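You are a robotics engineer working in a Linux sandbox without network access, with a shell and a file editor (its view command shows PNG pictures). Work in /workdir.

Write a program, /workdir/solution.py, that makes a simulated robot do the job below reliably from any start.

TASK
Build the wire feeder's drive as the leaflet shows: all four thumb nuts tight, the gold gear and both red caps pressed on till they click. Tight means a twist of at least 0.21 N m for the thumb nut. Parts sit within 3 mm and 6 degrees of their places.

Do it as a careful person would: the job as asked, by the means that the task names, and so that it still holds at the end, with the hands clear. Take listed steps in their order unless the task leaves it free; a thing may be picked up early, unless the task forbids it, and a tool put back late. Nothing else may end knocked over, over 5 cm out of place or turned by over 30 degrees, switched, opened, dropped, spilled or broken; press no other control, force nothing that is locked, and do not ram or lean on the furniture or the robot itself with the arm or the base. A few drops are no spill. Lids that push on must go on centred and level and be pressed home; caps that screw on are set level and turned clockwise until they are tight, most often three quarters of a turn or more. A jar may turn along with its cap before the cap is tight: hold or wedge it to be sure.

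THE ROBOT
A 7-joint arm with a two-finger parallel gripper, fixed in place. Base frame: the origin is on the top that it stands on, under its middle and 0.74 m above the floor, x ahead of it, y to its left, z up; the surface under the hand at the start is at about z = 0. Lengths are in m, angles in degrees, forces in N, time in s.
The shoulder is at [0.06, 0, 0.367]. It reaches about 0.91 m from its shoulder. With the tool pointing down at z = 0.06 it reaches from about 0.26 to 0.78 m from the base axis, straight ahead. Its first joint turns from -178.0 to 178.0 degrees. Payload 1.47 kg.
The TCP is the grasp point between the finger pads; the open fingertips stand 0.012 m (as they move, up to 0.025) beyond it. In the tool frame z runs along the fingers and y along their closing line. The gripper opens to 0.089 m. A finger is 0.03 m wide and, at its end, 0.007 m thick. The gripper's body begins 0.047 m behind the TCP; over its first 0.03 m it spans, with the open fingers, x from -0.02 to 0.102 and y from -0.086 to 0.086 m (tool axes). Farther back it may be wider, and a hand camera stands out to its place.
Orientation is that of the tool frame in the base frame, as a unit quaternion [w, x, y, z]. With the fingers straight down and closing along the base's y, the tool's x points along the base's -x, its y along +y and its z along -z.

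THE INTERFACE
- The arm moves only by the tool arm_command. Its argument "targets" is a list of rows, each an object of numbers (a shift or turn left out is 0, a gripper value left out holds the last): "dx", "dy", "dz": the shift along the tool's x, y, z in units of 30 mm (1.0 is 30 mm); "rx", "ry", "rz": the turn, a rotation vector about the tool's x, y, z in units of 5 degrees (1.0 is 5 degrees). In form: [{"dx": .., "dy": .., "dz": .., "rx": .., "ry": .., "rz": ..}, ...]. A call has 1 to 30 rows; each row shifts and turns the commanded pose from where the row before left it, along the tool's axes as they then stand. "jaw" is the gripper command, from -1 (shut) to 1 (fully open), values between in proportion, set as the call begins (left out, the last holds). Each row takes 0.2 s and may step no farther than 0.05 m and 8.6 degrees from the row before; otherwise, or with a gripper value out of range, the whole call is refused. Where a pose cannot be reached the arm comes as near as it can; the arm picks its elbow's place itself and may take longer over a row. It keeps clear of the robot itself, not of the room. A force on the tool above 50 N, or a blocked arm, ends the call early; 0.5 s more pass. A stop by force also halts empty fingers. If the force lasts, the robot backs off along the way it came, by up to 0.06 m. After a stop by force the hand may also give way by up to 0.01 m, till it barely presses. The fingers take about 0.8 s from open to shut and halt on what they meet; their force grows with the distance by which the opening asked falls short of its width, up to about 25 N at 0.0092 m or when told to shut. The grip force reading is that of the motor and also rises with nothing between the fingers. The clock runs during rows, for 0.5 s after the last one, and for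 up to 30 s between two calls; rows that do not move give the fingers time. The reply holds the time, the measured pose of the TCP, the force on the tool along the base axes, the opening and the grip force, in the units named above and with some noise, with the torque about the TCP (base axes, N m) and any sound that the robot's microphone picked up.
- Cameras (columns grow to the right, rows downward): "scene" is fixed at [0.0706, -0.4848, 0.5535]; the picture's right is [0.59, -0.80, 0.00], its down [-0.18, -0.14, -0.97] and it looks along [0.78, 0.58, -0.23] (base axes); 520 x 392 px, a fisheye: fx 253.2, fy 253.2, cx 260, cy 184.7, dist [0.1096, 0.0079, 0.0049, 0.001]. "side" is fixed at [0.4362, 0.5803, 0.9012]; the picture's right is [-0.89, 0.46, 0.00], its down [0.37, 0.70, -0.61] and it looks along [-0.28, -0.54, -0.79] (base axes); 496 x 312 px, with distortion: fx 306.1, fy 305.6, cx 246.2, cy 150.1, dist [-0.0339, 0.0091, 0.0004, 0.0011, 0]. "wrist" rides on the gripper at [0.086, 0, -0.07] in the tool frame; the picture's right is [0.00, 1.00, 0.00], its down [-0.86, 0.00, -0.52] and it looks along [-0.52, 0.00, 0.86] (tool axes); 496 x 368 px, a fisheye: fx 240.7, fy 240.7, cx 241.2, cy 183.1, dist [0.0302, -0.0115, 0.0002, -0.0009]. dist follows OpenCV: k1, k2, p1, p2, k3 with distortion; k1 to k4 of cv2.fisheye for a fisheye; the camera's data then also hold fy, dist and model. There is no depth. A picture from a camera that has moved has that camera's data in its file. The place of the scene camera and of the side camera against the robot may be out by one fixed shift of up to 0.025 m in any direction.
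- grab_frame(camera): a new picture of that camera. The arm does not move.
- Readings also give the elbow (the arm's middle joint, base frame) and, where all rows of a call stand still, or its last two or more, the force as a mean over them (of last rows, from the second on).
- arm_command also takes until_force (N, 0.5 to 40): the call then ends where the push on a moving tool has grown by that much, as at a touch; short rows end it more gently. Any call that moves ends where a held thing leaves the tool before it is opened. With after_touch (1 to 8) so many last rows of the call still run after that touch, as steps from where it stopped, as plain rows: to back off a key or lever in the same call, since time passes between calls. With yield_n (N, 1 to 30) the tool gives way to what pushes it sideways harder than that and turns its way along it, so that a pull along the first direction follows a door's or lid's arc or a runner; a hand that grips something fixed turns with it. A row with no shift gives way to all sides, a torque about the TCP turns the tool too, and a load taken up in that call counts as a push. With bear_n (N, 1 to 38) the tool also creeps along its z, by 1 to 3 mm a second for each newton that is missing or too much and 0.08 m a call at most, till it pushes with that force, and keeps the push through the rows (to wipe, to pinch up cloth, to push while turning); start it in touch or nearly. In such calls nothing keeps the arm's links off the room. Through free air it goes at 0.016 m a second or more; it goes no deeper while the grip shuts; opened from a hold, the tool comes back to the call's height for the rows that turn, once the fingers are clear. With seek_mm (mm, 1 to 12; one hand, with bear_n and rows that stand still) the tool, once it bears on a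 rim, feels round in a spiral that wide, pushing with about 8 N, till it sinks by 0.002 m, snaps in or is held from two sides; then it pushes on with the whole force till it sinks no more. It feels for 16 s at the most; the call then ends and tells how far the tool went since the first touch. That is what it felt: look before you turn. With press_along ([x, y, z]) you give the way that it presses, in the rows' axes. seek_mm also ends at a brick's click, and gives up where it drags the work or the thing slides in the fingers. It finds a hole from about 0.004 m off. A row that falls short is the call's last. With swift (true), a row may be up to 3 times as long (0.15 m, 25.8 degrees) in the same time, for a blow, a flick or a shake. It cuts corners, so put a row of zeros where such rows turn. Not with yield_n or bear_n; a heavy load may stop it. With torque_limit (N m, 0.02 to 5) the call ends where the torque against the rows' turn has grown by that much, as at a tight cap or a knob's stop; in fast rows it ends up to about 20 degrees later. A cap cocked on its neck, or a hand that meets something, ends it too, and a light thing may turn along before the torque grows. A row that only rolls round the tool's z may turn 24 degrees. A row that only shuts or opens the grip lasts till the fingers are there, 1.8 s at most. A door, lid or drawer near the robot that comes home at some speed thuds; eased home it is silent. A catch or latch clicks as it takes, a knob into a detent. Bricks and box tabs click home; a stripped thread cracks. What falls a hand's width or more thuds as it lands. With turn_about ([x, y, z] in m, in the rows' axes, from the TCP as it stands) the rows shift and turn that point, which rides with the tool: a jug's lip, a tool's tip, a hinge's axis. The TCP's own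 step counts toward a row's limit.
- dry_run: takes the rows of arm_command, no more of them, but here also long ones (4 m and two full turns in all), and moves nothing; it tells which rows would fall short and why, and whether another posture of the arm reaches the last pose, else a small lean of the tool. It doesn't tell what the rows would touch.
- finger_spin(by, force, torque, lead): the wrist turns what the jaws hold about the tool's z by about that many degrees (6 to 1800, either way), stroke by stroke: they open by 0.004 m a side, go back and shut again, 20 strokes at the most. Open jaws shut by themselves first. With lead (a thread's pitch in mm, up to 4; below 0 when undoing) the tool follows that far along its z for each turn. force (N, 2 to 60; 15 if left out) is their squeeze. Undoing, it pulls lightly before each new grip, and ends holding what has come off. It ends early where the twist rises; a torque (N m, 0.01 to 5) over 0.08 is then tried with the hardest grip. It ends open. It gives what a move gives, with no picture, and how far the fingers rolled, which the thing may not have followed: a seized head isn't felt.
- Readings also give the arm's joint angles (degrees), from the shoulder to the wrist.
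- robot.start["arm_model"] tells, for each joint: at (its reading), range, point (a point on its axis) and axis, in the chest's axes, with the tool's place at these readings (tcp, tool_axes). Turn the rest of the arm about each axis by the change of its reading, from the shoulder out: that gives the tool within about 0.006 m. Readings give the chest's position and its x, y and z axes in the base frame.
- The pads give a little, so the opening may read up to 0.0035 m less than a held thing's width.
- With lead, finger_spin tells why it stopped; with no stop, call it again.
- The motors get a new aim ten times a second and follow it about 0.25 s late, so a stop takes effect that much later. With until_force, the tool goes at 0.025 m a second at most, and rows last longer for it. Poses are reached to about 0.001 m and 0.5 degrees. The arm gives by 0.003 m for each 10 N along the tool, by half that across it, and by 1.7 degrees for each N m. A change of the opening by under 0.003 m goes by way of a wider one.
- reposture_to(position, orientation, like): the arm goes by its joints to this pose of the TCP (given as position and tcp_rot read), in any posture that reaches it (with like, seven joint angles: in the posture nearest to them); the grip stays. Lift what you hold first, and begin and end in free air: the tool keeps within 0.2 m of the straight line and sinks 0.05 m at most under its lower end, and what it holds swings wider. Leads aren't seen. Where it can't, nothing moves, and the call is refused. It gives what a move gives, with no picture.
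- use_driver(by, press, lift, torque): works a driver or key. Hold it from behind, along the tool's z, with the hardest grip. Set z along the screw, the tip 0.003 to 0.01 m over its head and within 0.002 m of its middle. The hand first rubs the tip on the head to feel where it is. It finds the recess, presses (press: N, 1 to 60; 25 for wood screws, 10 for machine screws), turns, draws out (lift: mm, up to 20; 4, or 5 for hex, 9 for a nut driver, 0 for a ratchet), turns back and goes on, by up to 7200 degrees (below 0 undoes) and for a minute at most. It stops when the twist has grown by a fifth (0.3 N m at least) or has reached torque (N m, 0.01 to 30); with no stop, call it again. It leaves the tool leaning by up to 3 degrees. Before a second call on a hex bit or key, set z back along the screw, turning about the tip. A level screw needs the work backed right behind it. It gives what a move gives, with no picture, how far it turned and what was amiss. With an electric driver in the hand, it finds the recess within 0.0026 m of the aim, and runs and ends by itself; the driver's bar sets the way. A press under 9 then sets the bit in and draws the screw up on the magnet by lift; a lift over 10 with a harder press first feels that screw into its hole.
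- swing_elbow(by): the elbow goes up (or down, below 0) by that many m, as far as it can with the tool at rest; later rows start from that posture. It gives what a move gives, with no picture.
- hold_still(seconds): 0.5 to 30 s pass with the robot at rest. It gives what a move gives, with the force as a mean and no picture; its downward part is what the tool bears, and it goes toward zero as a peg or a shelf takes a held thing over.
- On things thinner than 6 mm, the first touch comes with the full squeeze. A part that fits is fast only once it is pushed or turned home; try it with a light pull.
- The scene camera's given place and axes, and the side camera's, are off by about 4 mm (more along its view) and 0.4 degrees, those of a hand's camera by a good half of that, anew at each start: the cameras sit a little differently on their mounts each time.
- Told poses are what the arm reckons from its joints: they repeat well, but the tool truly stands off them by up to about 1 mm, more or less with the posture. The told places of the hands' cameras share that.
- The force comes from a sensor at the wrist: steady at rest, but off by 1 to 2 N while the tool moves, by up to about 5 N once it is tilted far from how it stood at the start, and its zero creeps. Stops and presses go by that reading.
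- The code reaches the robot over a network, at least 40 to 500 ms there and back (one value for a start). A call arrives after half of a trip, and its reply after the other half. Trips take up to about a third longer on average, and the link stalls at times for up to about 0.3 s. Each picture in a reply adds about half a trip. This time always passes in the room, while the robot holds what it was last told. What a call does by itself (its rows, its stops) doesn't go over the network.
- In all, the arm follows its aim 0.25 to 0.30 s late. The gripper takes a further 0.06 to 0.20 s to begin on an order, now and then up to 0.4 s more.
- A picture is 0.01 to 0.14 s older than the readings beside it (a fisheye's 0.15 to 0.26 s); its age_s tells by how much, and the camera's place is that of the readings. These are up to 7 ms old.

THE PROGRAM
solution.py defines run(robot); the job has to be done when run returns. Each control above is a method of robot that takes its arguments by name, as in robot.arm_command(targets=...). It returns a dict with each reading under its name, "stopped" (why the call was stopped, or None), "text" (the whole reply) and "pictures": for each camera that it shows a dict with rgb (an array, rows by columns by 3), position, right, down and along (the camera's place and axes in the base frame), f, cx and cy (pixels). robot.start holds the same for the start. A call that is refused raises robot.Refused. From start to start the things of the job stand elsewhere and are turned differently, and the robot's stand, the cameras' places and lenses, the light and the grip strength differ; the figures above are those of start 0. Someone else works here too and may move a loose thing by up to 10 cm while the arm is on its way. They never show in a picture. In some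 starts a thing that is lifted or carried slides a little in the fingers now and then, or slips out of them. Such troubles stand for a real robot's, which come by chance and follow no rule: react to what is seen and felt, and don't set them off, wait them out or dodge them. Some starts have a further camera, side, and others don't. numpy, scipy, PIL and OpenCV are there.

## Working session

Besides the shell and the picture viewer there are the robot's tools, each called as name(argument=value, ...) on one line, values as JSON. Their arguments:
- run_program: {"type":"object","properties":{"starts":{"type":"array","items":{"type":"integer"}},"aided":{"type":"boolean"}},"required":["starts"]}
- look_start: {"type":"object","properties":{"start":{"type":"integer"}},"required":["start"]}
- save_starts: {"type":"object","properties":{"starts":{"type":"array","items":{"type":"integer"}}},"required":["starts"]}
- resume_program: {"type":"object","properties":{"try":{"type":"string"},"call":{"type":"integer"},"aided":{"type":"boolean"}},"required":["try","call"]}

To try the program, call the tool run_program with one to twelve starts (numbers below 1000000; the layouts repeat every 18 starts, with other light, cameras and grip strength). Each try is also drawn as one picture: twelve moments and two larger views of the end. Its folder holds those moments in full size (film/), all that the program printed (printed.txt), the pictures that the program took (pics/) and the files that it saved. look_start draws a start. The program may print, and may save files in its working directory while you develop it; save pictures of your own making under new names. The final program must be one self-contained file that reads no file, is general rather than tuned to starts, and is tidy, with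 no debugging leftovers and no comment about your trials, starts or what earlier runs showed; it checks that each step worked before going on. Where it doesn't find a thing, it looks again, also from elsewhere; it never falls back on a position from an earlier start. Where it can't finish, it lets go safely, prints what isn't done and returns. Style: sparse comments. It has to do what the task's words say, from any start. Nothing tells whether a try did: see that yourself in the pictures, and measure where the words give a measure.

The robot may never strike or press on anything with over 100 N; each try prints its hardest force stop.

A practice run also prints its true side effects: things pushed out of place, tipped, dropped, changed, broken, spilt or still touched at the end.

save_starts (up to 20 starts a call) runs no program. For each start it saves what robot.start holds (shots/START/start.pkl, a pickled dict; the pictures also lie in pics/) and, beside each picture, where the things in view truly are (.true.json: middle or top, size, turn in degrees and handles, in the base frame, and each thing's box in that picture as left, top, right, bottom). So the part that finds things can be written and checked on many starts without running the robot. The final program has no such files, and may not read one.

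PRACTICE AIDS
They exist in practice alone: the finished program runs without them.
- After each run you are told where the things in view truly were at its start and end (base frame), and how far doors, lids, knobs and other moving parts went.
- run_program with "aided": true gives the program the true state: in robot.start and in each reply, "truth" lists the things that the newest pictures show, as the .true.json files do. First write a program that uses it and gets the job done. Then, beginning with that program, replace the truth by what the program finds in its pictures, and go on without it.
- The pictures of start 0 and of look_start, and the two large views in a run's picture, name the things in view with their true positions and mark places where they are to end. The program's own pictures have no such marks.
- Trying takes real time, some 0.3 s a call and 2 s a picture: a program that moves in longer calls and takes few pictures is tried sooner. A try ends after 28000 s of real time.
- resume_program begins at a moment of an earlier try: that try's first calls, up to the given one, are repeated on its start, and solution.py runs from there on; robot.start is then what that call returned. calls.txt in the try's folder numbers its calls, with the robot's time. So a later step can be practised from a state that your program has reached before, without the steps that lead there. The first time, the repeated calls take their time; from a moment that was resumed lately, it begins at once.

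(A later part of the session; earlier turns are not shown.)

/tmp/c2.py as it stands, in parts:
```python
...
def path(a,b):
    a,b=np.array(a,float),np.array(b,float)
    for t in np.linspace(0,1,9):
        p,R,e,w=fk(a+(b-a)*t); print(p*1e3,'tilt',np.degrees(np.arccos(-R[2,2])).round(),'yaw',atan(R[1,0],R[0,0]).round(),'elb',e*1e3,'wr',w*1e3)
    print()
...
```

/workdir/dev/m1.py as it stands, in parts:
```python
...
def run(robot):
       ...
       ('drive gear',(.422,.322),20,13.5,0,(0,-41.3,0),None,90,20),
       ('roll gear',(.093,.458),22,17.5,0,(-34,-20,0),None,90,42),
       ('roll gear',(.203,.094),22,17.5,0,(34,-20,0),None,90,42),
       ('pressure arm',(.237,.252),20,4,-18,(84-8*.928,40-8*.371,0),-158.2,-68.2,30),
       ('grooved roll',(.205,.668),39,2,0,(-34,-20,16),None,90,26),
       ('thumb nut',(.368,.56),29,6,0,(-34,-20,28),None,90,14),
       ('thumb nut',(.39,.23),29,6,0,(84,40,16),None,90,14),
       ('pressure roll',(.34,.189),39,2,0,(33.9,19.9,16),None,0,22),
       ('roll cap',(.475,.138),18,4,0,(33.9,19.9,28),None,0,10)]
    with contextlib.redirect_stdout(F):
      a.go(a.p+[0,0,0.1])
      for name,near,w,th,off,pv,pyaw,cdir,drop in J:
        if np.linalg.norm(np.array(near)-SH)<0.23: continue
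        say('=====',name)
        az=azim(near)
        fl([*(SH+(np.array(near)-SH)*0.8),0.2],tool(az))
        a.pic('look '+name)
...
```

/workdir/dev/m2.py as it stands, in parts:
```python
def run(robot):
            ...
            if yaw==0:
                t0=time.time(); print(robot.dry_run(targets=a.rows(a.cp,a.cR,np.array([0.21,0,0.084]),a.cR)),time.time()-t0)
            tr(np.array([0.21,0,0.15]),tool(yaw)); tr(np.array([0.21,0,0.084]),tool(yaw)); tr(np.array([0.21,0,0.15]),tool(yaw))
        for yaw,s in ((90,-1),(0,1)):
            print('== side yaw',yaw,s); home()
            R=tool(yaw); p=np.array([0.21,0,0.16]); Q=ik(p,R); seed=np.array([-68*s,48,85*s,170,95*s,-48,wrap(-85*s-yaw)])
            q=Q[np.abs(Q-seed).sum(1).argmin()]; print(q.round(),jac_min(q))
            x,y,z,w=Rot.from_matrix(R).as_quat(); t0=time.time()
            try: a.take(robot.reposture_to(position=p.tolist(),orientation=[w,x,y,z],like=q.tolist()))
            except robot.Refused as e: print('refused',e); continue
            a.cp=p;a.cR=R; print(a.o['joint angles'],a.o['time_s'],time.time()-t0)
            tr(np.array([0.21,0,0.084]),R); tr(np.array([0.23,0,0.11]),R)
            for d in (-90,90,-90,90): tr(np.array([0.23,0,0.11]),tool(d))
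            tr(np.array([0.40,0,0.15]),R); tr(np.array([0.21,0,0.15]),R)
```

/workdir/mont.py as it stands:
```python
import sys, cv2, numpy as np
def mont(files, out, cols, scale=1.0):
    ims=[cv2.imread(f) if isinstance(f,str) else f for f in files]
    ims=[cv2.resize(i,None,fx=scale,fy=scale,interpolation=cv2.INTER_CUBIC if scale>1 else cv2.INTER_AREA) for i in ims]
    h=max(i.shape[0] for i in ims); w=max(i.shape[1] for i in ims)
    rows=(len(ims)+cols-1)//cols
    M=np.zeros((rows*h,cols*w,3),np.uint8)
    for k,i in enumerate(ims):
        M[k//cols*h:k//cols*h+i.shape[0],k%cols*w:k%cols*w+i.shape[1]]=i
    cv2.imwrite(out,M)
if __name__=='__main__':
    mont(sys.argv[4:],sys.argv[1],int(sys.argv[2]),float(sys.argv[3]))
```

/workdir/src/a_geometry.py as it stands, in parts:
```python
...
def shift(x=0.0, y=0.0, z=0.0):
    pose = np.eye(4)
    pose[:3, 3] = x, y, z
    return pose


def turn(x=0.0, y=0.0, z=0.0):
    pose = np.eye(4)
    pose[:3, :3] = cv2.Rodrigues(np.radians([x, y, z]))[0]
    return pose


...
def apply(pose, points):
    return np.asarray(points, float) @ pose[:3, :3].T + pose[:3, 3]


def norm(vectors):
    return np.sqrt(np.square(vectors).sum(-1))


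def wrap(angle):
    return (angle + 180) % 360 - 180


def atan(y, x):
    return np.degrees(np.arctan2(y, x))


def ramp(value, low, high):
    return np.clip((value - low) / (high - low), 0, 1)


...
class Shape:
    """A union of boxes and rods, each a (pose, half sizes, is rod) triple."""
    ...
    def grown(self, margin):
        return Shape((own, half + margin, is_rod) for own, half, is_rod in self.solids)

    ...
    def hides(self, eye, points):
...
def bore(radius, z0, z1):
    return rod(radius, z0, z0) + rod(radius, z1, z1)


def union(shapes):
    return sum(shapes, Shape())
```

View /workdir/pics/a.png

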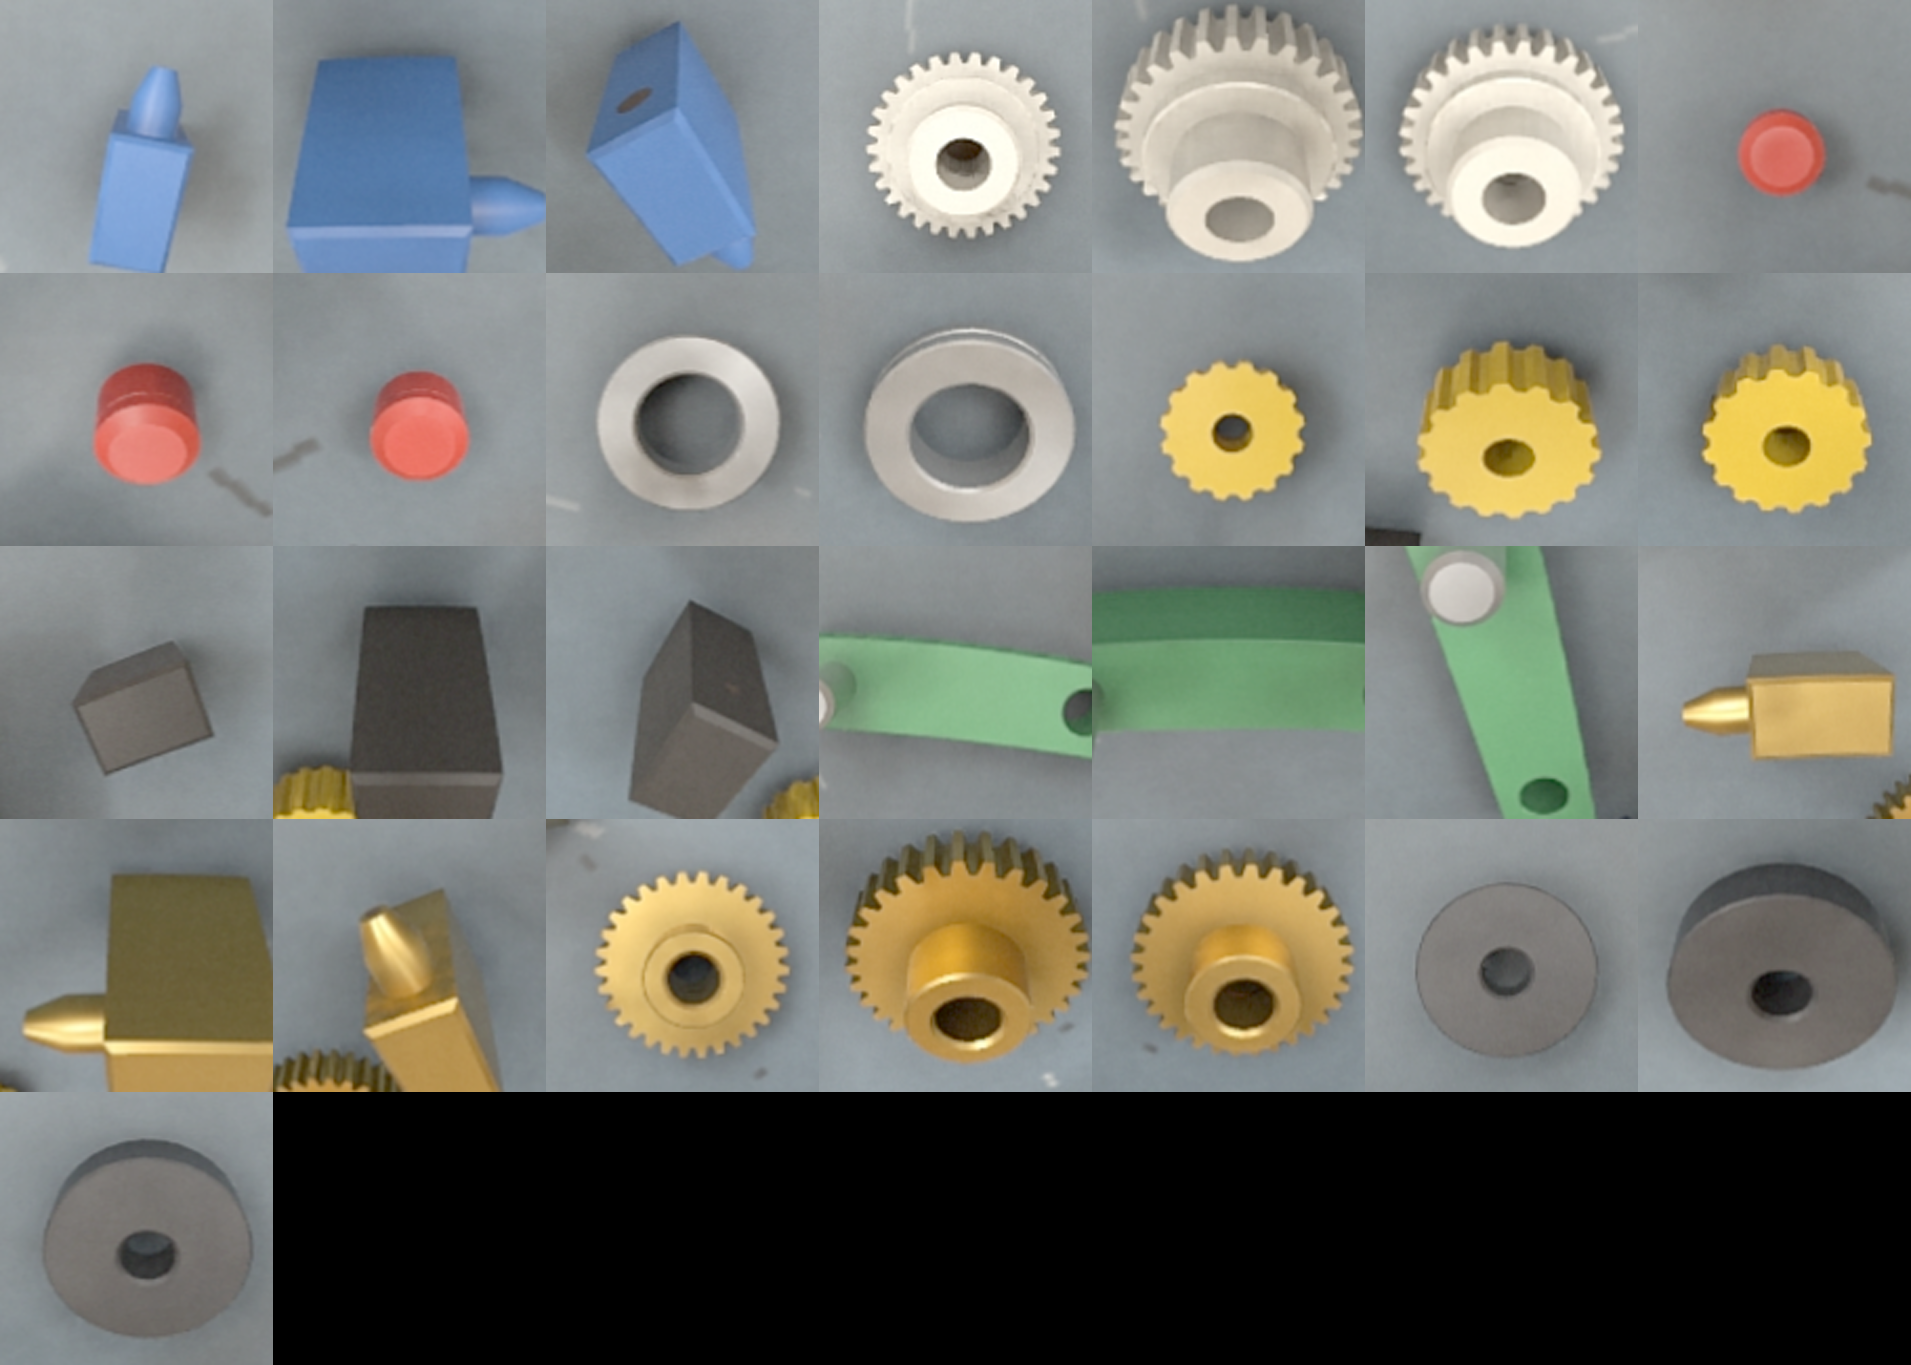

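```bash
cd /workdir && cat > src/b_parts.py <<'EOF'


# ---------------------------------------------------------------- the kit

@dataclass(eq=False)
class Kind:
    """A kind of part. Its origin is the foot of its bore or body, and it is gripped along its y."""
    name: str
    colour: str
    shape: Shape
    width: float
    tips: float             # height of the fingertips over the foot, when gripped
    travel: float           # how far it sinks from the first touch to its seat
    period: int = 0         # the turn after which it looks the same, 0 if round
    tipped: tuple = ()      # rotation vectors of the other ways in which it can lie
    reversible: bool = False

    @cached_property
    def corners(self):
        return np.vstack(self.shape.corners)

    @cached_property
    def middle(self):
        return (self.corners.min(0) + self.corners.max(0)) / 2

    def resting(self, rotation):
        """The pose with that rotation which touches z = 0 and has its middle over the origin."""
        x, y, _ = apply(rotation, self.middle)
        return shift(-x, -y, -apply(rotation, self.corners)[:, 2].min()) @ rotation


@dataclass(eq=False)
class Thing:
    kind: Kind
    pose: np.ndarray
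    score: float = 1.0

    @property
    def shape(self):
        return self.kind.shape.at(self.pose)

    @property
    def middle(self):
        return apply(self.pose, self.kind.middle)


GUIDE = box(-12, 12, -7, 7, 0, 39.5) + (rod(4.4, 12, 18) + rod(3, 18, 24)).at(shift(z=32) @ turn(y=90))
ON_SIDE, OTHER_SIDE, ON_BACK, ON_HEAD = (90, 0, 0), (-90, 0, 0), (0, -90, 0), (180, 0, 0)
OUTLET = Kind("outlet guide", "yellow", GUIDE, 14, 22, 8, 360, (ON_SIDE, OTHER_SIDE, ON_BACK, ON_HEAD))
INLET = Kind("inlet guide", "blue", GUIDE, 14, 22, 8, 360, (ON_SIDE, OTHER_SIDE, ON_BACK, ON_HEAD))
MIDDLE = Kind("middle guide", "black", box(-10, 10, -7, 7, 0, 39.5), 14, 22, 8, 180, (ON_SIDE, ON_BACK))
DRIVE_GEAR = Kind("drive gear", "yellow", rod(19, 0, 12) + rod(9.9, 12, 24) + bore(5.4, 0, 24),
                  20, 14, 20, 0, ((120, 0, 0), ON_SIDE, ON_HEAD))
ROLL_GEAR = Kind("roll gear", "steel", rod(19, 0, 12) + rod(16, 12, 16) + rod(11, 16, 28) + bore(5.3, 0, 28),
                 22, 18, 42, 0, ((119, 0, 0), ON_SIDE, ON_HEAD))
ARM = Kind("pressure arm", "green", box(-11, 63, -10, 10, 0, 16) + rod(5, 16, 38, 54) + bore(5.4, 0, 16),
           20, 4, 30, 360, (ON_SIDE, OTHER_SIDE, (0, -160, 0)))
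GROOVED_ROLL = Kind("grooved roll", "steel", rod(19.5, 0, 12) + bore(11.3, 0, 12), 39, 2.5, 26, 0, (ON_SIDE,), True)
NUT = Kind("thumb nut", "yellow", rod(14.2, 0, 17) + bore(4.3, 0, 17), 29, 5, 13, 0, (ON_SIDE,), True)
PRESSURE_ROLL = Kind("pressure roll", "black", rod(19.5, 0, 12) + bore(5.4, 0, 12), 39, 2.5, 22, 0, (ON_SIDE,), True)
CAP = Kind("red cap", "red", rod(8.8, 0, 13.2) + rod(6.6, 13.2, 15.4), 18, 3.5, 10, 0, (ON_SIDE, ON_HEAD))
KINDS = (OUTLET, INLET, MIDDLE, DRIVE_GEAR, ROLL_GEAR, ARM, GROOVED_ROLL, NUT, PRESSURE_ROLL, CAP)

# The plate's origin is the top of its middle pocket; x runs with the wire, y toward the motor.
PLATE_HEIGHT = 46
POCKETS = union(box(x - half, x + half, -7.5, 7.5, 0, 0) for x, half in ((-78, 12.5), (0, 10.5), (78, 12.5)))
STUDS = rod(5, 0, 20, 0, -41.3) + union(
    rod(5, 0, 28, 34 * s, -20) + rod(4, 28, 42, 34 * s, -20) + rod(5, 0, 16, 84 * s, 40) + rod(4, 16, 30, 84 * s, 40)
    + rod(3, 0, 11, 48.3 * s, 40.5) + rod(3, 0, 11, 58.3 * s, 15.25) for s in (-1, 1))
PLATE = box(-105, 105, -72, 62, 0, 0) + POCKETS + STUDS
HOUSING = (box(-105, 105, -72, 62, -12, 0) + box(-92, 92, -60, 50, -PLATE_HEIGHT, -12)
           + box(-122, 122, -12, 12, -PLATE_HEIGHT, 8 - PLATE_HEIGHT)
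           + rod(21, 50, 128).at(shift(z=-24) @ turn(x=-90)))
LEAFLET = box(-212, 212, 0, 2, 0, 325).at(turn(x=-28))

STEPS = (
    [(OUTLET, shift(78, 0, -8) @ turn(z=180)), (MIDDLE, shift(0, 0, -8)), (INLET, shift(-78, 0, -8)),
     (DRIVE_GEAR, shift(0, -41.3, 0))]
    + [(ROLL_GEAR, shift(34 * s, -20, 0)) for s in (-1, 1)]
    + [(ARM, shift(84 * s, 40, 0) @ turn(z=atan(-20, -50 * s))) for s in (-1, 1)]
    + [(GROOVED_ROLL, shift(34 * s, -20, 16)) for s in (-1, 1)]
    + [(NUT, shift(34 * s, -20, 28)) for s in (-1, 1)]
    + [(NUT, shift(84 * s, 40, 16)) for s in (-1, 1)]
    + [(PRESSURE_ROLL, shift(34 * s, 20, 16)) for s in (-1, 1)]
    + [(CAP, shift(34 * s, 20, 28)) for s in (-1, 1)])
EOF
cat > src/c_body.py <<'EOF'


# ---------------------------------------------------------------- the robot's body

OPEN = 88.8
SHOULDER = np.array([60.0, 0, 367])
UPPER_ARM, FOREARM, WRIST = np.array([52.5, 0, 293]), np.array([-77.5, 0, 342.5]), np.array([-76, 0, 246.8])
LIMITS = np.array([[-175, 175], [-116, 118], [-175, 175], [-3, 181], [-175, 175], [-95, 178], [-175, 175.0]])
STAND = (box(-150, 141, -128, 215, 70, 104) + rod(116, 0, 70) + rod(66, 104, 430, 60)
         + rod(40, 104, 1000, -105, 175))


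def tip(gap):
    """How far the fingertips stand beyond the TCP."""
    return np.sqrt(55 ** 2 - (35.465 - (OPEN - gap) / 2) ** 2) - 30.04


def gripper(gap):
    end, inner = tip(gap), gap / 2
    finger = (box(-15, 15, inner, inner + 7.5, end - 12, end) + box(-15, 15, inner, inner + 14, end - 38, end - 12)
              + box(-16, 16, inner + 2, inner + 24, end - 52, end - 38)
              + box(-18, 18, inner + 6, inner + 43, -80, end - 52))
    return finger + finger.at(turn(z=180)) + box(-27, 27, -52, 52, -90, -47)


@lru_cache
def hand_points(gap):
    """Points on the hand's surface, in the tool frame."""
    fingers = gripper(gap)
    rest = (rod(44, -150, -90) + rod(44, -200, -150) + box(-62, -30, -25, 25, -135, -90)
            + box(72, 116, -22, 22, -107, -63) + box(35, 90, -15, 15, -135, -95))
    points = fingers.edges(4)[:, :3]
    return np.vstack([points[points[:, 2] > tip(gap) - 39], fingers.edges(14)[:, :3], *fingers.corners,
                      rest.edges(20)[:, :3], *rest.corners[2:]])


def azimuth(point):
    return atan(point[1] - SHOULDER[1], point[0] - SHOULDER[0])


def radius(point):
    return norm(point[:2] - SHOULDER[:2])


def polar(angle, distance, height):
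    return np.array([SHOULDER[0] + distance * np.cos(np.radians(angle)), distance * np.sin(np.radians(angle)), height])


def spin(axis, angles):
    return Rotation.from_rotvec(np.outer(angles, np.eye(3)[axis]), degrees=True).as_matrix()


def postures(pose):
    """The joint angles that reach a pose, sampled over the last joint, with their elbows and wrists."""
    q7 = np.tile(np.arange(-172.0, 173, 4), 2)
    hand = pose[:3, :3] @ spin(2, -q7 - 180)
    wrist = pose[:3, 3] - hand @ WRIST
    reach, a, b = wrist - SHOULDER, norm(UPPER_ARM), norm(FOREARM)
    cosine = (norm(reach) ** 2 - a * a - b * b) / (2 * a * b)
    q4 = np.degrees(np.arccos(np.clip(cosine, -1, 1))) + atan(*UPPER_ARM[::2]) - atan(*FOREARM[::2])
    by_forearm, by_hand = spin(1, -q4) @ UPPER_ARM + FOREARM, np.einsum("nij,ni->nj", hand, reach)
    sine = -by_hand[:, 1] / by_forearm[:, 0]
    q5 = np.degrees(np.arcsin(np.clip(sine, -1, 1)))
    q5[len(q5) // 2:] = wrap(180 - q5[len(q5) // 2:])
    bent = np.einsum("nij,nj->ni", spin(2, -q5), by_forearm)
    q6 = wrap(atan(bent[:, 0], bent[:, 2]) - atan(by_hand[:, 0], by_hand[:, 2]))
    upper = hand @ spin(1, -q6) @ spin(2, -q5) @ spin(1, -q4)
    q1, q3 = atan(upper[:, 1, 2], upper[:, 0, 2]), atan(upper[:, 2, 1], -upper[:, 2, 0])
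    q2 = np.degrees(np.arccos(np.clip(upper[:, 2, 2], -1, 1)))
    back = (np.abs(q3) > 90) & (q6 > 0) | (q6 < 0)
    joints = np.c_[wrap(q1 + 180 * back), np.where(back, -q2, q2), wrap(q3 + 180 * back), q4, q5, q6, q7]
    valid = (np.abs(cosine) < 1) & (np.abs(sine) < 1) & ((joints > LIMITS[:, 0]) & (joints < LIMITS[:, 1])).all(1)
    return joints[valid], (SHOULDER + upper @ UPPER_ARM)[valid], wrist[valid]
EOF
cat > src/d_view.py <<'EOF'


# ---------------------------------------------------------------- pictures

def blur(image, sigma):
    return cv2.GaussianBlur(image.astype(np.float32), (0, 0), sigma)


def disc(size):
    return cv2.getStructuringElement(cv2.MORPH_ELLIPSE, (2 * int(round(size)) + 1,) * 2)


def sample(image, pixels):
    pixels = np.asarray(pixels, np.float32)
    if pixels.ndim == 2:
        return cv2.remap(image, pixels[None], None, cv2.INTER_LINEAR)[0]
    return cv2.remap(image, pixels, None, cv2.INTER_LINEAR)


class View:
    """A picture of the wrist camera; mount corrects the camera's told pose."""

    def __init__(self, picture, tool, gap, mount):
        self.rgb = np.asarray(picture["rgb"])
        self.focal = np.array([picture["f"], picture.get("fy", picture["f"])])
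        self.centre = np.array([picture["cx"], picture["cy"]])
        self.distortion = np.r_[np.asarray(picture["dist"])[3::-1], 1]
        left, _, right = np.linalg.svd(np.array([picture["right"], picture["down"], picture["along"]]).T)
        self.told = shift(*1000 * np.asarray(picture["position"]))
        self.told[:3, :3] = left @ right
        self.tool, self.mount = tool, mount
        self.hand = gripper(gap).at(tool)
        self.smooth = blur(self.rgb, 0.7)
        self.log = np.log(self.smooth + 10)
        red, green, blue = np.moveaxis(self.log, 2, 0)
        self.tint = np.dstack([red - blue, green - (red + blue) / 2, (red + green + blue) / 3])
        self.pixels = np.dstack(np.meshgrid(np.arange(self.rgb.shape[1]), np.arange(self.rgb.shape[0])))
        self.lit = (norm((self.pixels - self.centre) / self.focal) < 0.98).astype(np.float32)

    @property
    def pose(self):
        return self.told @ self.mount

    @property
    def eye(self):
        return self.pose[:3, 3]

    def lens(self, points):
        off_axis = np.hypot(points[..., 0], points[..., 1]) + 1e-9
        angle = np.arctan2(off_axis, points[..., 2])
        bent = angle * np.polyval(self.distortion, np.minimum(angle, 1.5) ** 2)
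        return points[..., :2] * (bent / off_axis)[..., None] * self.focal + self.centre

    def project(self, points):
        return self.lens(apply(inv(self.pose), points))

    def rays(self, pixels):
        flat = (pixels - self.centre) / self.focal
        angle = bent = norm(flat)[..., None] + 1e-9
        for _ in range(4):
            angle = bent / np.polyval(self.distortion, angle ** 2)
        return np.concatenate([flat * np.sin(angle) / bent, np.cos(angle)], -1) @ self.pose[:3, :3].T

    def unblocked(self, shape):
        """A mask of the pixels that see past the hand and the shape."""
        coarse = self.pixels[::3, ::3] + 1
        far = self.eye + 3000 * self.rays(coarse).reshape(-1, 3)
        hidden = (self.hand + shape).hides(self.eye, far).reshape(coarse.shape[:2])
        hidden = np.kron(hidden, np.ones((3, 3), np.uint8))[:self.lit.shape[0], :self.lit.shape[1]]
        return self.lit * (cv2.dilate(hidden, disc(1)) == 0)

    def outline(self, shape, pose, screen, spacing=4.0):
        """The shape's edges, in its own frame, that this picture shows past the screen."""
        eye = apply(inv(pose), self.eye)
        step = 2 ** round(np.log2(spacing * norm(eye) / self.focal[0]))
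        edges = shape.edges(step, eye)
        edges = edges[~shape.grown(-0.2).hides(eye, edges[:, :3])]
        points = apply(pose, edges[:, :3])
        return edges[(sample(self.lit, self.project(points)) > 0.99) & ~(self.hand + screen).hides(self.eye, points)]

    def trace(self, edges, to_camera, reach):
        """Looks across each edge for the picture's own: its pixel, normal and a weight."""
        pixels = self.lens(apply(to_camera, edges[:, :3]))
        along = self.lens(apply(to_camera, edges[:, :3] + 0.1 * edges[:, 3:])) - pixels
        along /= norm(along)[:, None] + 1e-9
        normals = along[:, ::-1] * [-1, 1]
        offsets = np.arange(-reach - 1, reach + 1.1, 0.5)
        line = pixels[:, None] + normals[:, None] * offsets[:, None]
        profile = sum(sample(self.smooth, line + k * along[:, None]) for k in (-1, 0, 1)) / 3
        slope = norm(profile[:, 2:] - profile[:, :-2]) / (profile.mean((1, 2))[:, None] + 25)
        before, here, after = slope[:, :-2], slope[:, 1:-1], slope[:, 2:]
        peaks = here * (here >= before) * (here >= after)
        best = np.arange(len(peaks)), (peaks * np.exp(-(offsets[2:-2] / reach) ** 2)).argmax(1)
        fine = 0.25 * (before - after)[best] / np.minimum((before - 2 * here + after)[best], -1e-6)
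        found = pixels + normals * (offsets[2:-2][best[1]] + np.clip(fine, -0.25, 0.25))[:, None]
        return found, normals, ramp(peaks[best], 0.025, 0.09)


def fit(views, shape, model, spread, reaches, screen=Shape()):
    """Fits a shape's edges. model(x, view) is its pose in the view's camera; x is near zero, within spread.

    Returns x and the share of the edges that the pictures confirm.
    """
    spread = np.asarray(spread, float)
    x, support = np.zeros(len(spread)), 0.0
    for reach in reaches:
        traces = []
        for view in views:
            edges = view.outline(shape, view.pose @ model(x, view), screen)
            if len(edges):
                traces.append((view, edges[:, :3], *view.trace(edges, model(x, view), reach)))
        if sum(len(t[1]) for t in traces) < 10:
            return x, 0.0

        def misfit(values):
            return np.concatenate([((view.lens(apply(model(values, view), points)) - found) * normals).sum(1)
                                   for view, points, found, normals, _ in traces])

        strength, error = np.concatenate([t[4] for t in traces]), misfit(x)
        slopes = np.array([misfit(x + 0.01 * unit) - error for unit in np.eye(len(x))]).T / 0.01
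        for scale in (reach, reach / 2, reach / 4, reach / 4):
            weighted = slopes.T * strength / (1 + (error / scale) ** 2)
            change = -np.linalg.solve(weighted @ slopes + np.diag(spread ** -2), weighted @ error + x / spread ** 2)
            x, error = x + change, error + slopes @ change
        support = np.mean(strength * ramp(np.abs(error), 1.5, 0.5))
    return x, support


def fit_flat(views, shape, pose, reaches, screen=Shape(), spread=(10, 10, 10)):
    """Fits a shape that may slide and turn on a level surface."""
    def slid(x):
        return shift(*pose[:2, 3] + x[:2]) @ turn(z=x[2]) @ shift(*-pose[:2, 3]) @ pose

    x, support = fit(views, shape, lambda x, view: inv(view.pose) @ slid(x), spread, reaches, screen)
    return slid(x), support


class Grid:
    """A square, level grid of points."""

    def __init__(self, centre, half, cell):
        self.cell, self.count = cell, int(half / cell)
        self.corner = np.asarray(centre[:2]) - self.count * cell
        steps = np.arange(2 * self.count + 1) * cell
        x, y = np.meshgrid(self.corner[0] + steps, self.corner[1] + steps)
        self.height = centre[2]
        self.points = np.dstack([x, y, np.full(x.shape, self.height)])

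    def cells(self, points, eye):
        """Where the points appear on the grid from the eye, as column and row."""
        flat = eye[:2] + (points[:, :2] - eye[:2]) * (eye[2] - self.height) / (eye[2] - points[:, 2:])
        return (flat - self.corner) / self.cell

    def blend(self, views, layers, masks):
        """The mean of the views' layers on the grid, favouring steep views, and its weight."""
        total = weights = 0
        for view, layer, mask in zip(views, layers, masks):
            pixels = view.project(self.points)
            weight = (sample(mask, pixels) > 0.99) * ((view.eye[2] - self.height) / norm(self.points - view.eye)) ** 6
            total, weights = total + (sample(layer, pixels).T * weight.T).T, weights + weight
        return (total.T / (weights.T + 1e-6)).T.astype(np.float32), weights
EOF
cat > src/e_scene.py <<'EOF'


# ---------------------------------------------------------------- the bench

def bench_tint(views):
    """The bench is the bluest large surface in reach."""
    tints = np.vstack([view.tint[view.unblocked(STAND) > 0][::20] for view in views])
    tint = np.median(tints[tints[:, 0] < np.percentile(tints[:, 0], 20)], 0)
    for _ in range(5):
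        tint = tints[(np.abs(tints - tint) < [0.08, 0.03, 0.6]).all(1)].mean(0)
    return tint


def against_bench(view, tint, mask):
    """Each pixel's tint less that of the bench round it."""
    small, usable = view.tint[::4, ::4], mask[::4, ::4]
    ground = tint
    for tolerance in ([0.09, 0.03, 0.7], [0.06, 0.02, 0.4], [0.05, 0.02, 0.3]):
        weight = usable * (np.abs(small - ground) < tolerance).all(2)
        ground = (blur(small * weight[..., None], 7) + 0.002 * tint) / (blur(weight, 7) + 0.002)[..., None]
    return view.tint - cv2.resize(ground.astype(np.float32), view.tint.shape[1::-1])


def unlike_bench(difference):
    warm, green, light = np.moveaxis(difference, 2, 0)
    return np.maximum.reduce([ramp(warm - 1.5 * np.minimum(green, 0), 0.05, 0.14), ramp(np.abs(green), 0.04, 0.1),
                              ramp(-warm, 0.15, 0.3), ramp(light, 0.2, 0.4)])


def best_match(grid, layer, patches):
    """The pose on the grid at which weighted rectangles (x0, x1, y0, y1, weight) gather the most of the layer."""
    around = Grid((0, 0, 0), 1.3 * np.abs(np.array(patches)[:, :4]).max(), grid.cell).points
    best = -np.inf, None
    for yaw in range(0, 360, 4):
        x, y, _ = np.moveaxis(apply(turn(z=-yaw), around), 2, 0)
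        areas = [((x > x0) & (x < x1) & (y > y0) & (y < y1), weight) for x0, x1, y0, y1, weight in patches]
        kernel = sum(area * weight / area.sum() for area, weight in areas)
        _, score, _, (column, row) = cv2.minMaxLoc(cv2.filter2D(layer, -1, kernel, borderType=cv2.BORDER_CONSTANT))
        if score > best[0]:
            best = score, shift(*grid.points[row, column]) @ turn(z=yaw)
    return best
EOF
cat > build.sh <<'EOF'
#!/bin/sh
cd /workdir && cat src/[a-z]_*.py > dev/sol.py
EOF
chmod +x build.sh; ./build.sh; cat > dev/tl.py <<'EOF'
import sys; sys.path[:0]=['/workdir/dev','/workdir']
from sol import *
import pickle,glob,time
from mont import mont
np.set_printoptions(suppress=True,precision=2,linewidth=200)
def toview(l,mount=np.eye(4)):
    T=shift(*1000*l['p']); T[:3,:3]=l['R']
    v=View(l['pic'],T,l.get('gap',88.8),mount); v.truth=l['o'].get('truth',[]); v.tag=l['tag']; return v
def survey(s):
    return [toview(l) for l in pickle.load(open(glob.glob(f'/workdir/runs/00[67]_start{s}/log.pkl')[0],'rb'))]
def draw(view,items,scale=2,screen=Shape()):
    im=cv2.resize(np.ascontiguousarray(view.rgb[...,::-1]),None,fx=scale,fy=scale,interpolation=cv2.INTER_CUBIC)
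    for shape,pose,col in items:
        E=view.outline(shape,pose,screen,2.5) if pose is not None else shape.edges(2,view.eye)
        for u,v in view.project(apply(pose if pose is not None else np.eye(4),E[:,:3])):
            u,v=int((u+.5)*scale),int((v+.5)*scale)
            if 0<=u<im.shape[1] and 0<=v<im.shape[0]: im[v,u]=col; im[v,max(u-1,0)]=col
    return im
NAME={k.name:k for k in KINDS}; NAME['roll cap']=CAP
def truething(t):
    k=NAME[t['name']]; R=turn(z=t['yaw']+(180 if k is OUTLET else 0))
    return Thing(k,shift(*np.array(t['centre'][:2])*1000,t['foot_top_z'][0]*1000)@k.resting(R))
EOF
cat > /tmp/c4.py <<'EOF'
from tl import *
L=pickle.load(open('runs/011_start5/log.pkl','rb'))
print(L[0]['o'].keys())
c=pickle.load(open('dev/cal5.pkl','rb')); print(c)
M=shift(c['cx'],c['cy'],c['cz'])@turn(c['ca'],c['cb'],c['cc'])
P=shift(257.5,415.3,46)@turn(z=-90)
ims=[]
for tag,g in (('hover middle guide',14),('hover pressure roll',39),('pre middle guide',88.8),('pre roll gear',88.8),('pre drive gear',88.8),('pre pressure arm',88.8)):
    l=[l for l in L if l['tag']==tag][0]; l['gap']=g; v=toview(l,M)
    ims.append(draw(v,[(v.hand,None,(0,255,255)),(PLATE+HOUSING,P,(0,0,255))],1.8))
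mont(ims,'pics/a.png',2)
EOF
PYTHONPATH=dev python3 /tmp/c4.py
```

```text
Traceback (most recent call last):
  File "/tmp/c4.py", line 1, in <module>
    from tl import *
  File "/workdir/dev/tl.py", line 2, in <module>
    from sol import *
  File "/workdir/dev/sol.py", line 6, in <module>
    import cv2
ModuleNotFoundError: No module named 'cv2'
```

View /workdir/pics/a.png

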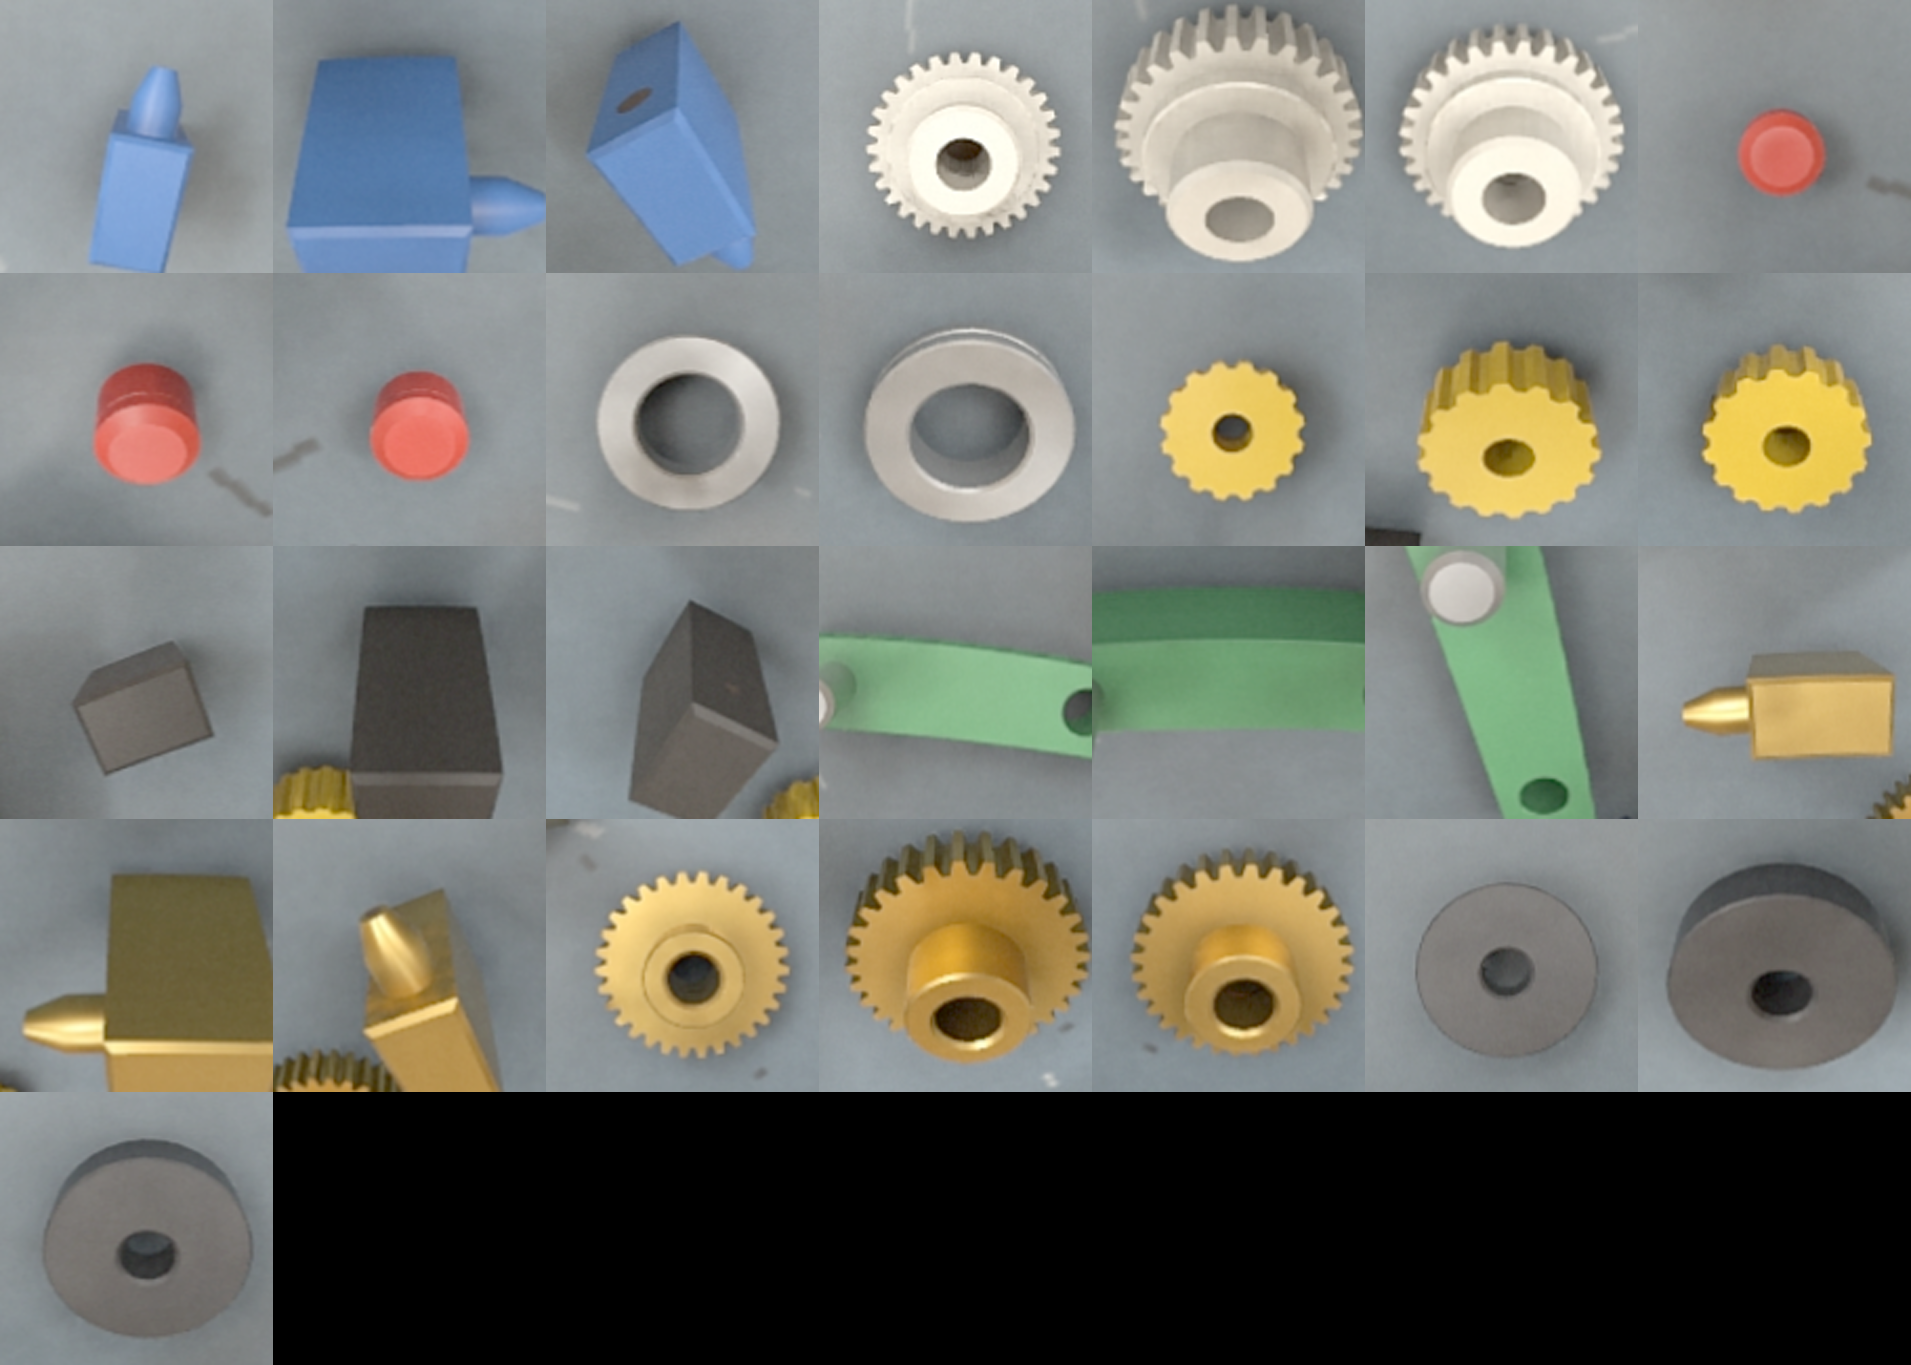

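```bash
cd /workdir && cp /tmp/c4.py dev/c4.py && rm pics/a.png && python3 dev/c4.py
```

```text
dict_keys(['stopped', 'text', 'taken', 'truth'])
{'cx': np.float64(-1.325168098700264), 'cy': np.float64(-3.012310456304694), 'cz': np.float64(-1.5260080064407289), 'ca': np.float64(-0.024737057780007364), 'cb': np.float64(-0.18646104242067899), 'cc': np.float64(0.11527932056158592), 'x': np.float64(257.51717333812087), 'y': np.float64(415.31604466240793), 'z': np.float64(45.99913677442534), 'yaw': np.float64(-90.06842528874728), 'W': np.float64(104.6806545025312), 'v0': np.float64(-71.64138755886296), 'v1': np.float64(61.619204769890565), 'mw': np.float64(10.674228584013393), 'ph': np.float64(7.599427457014025), 'pu': np.float64(77.81820044624972), 'pw': np.float64(12.578162894800974), 'ru': np.float64(33.94239946058381), 'rv': np.float64(-19.97574587158805), 'rr': np.float64(4.977098501079606), 'au': np.float64(83.92444510548667), 'av': np.float64(39.947581561978474), 'ar': np.float64(5.0176633534735835), 's1u': np.float64(48.281112886888536), 's1v': np.float64(40.43784464492936), 's2u': np.float64(58.28743733939535), 's2v': np.float64(15.23873324204159), 'sr': np.float64(3.0724432091798755), 'rh': np.float64(42.10660933305002), 'ah': np.float64(30.034427929394468), 'tr': np.float64(2.9001016559578794), 'dv': np.float64(-41.278656204173714), 'dr': np.float64(5.034859197593965), 'dh': np.float64(19.993237344689938), 'dtr': np.float64(3.6882626691846903)}
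```

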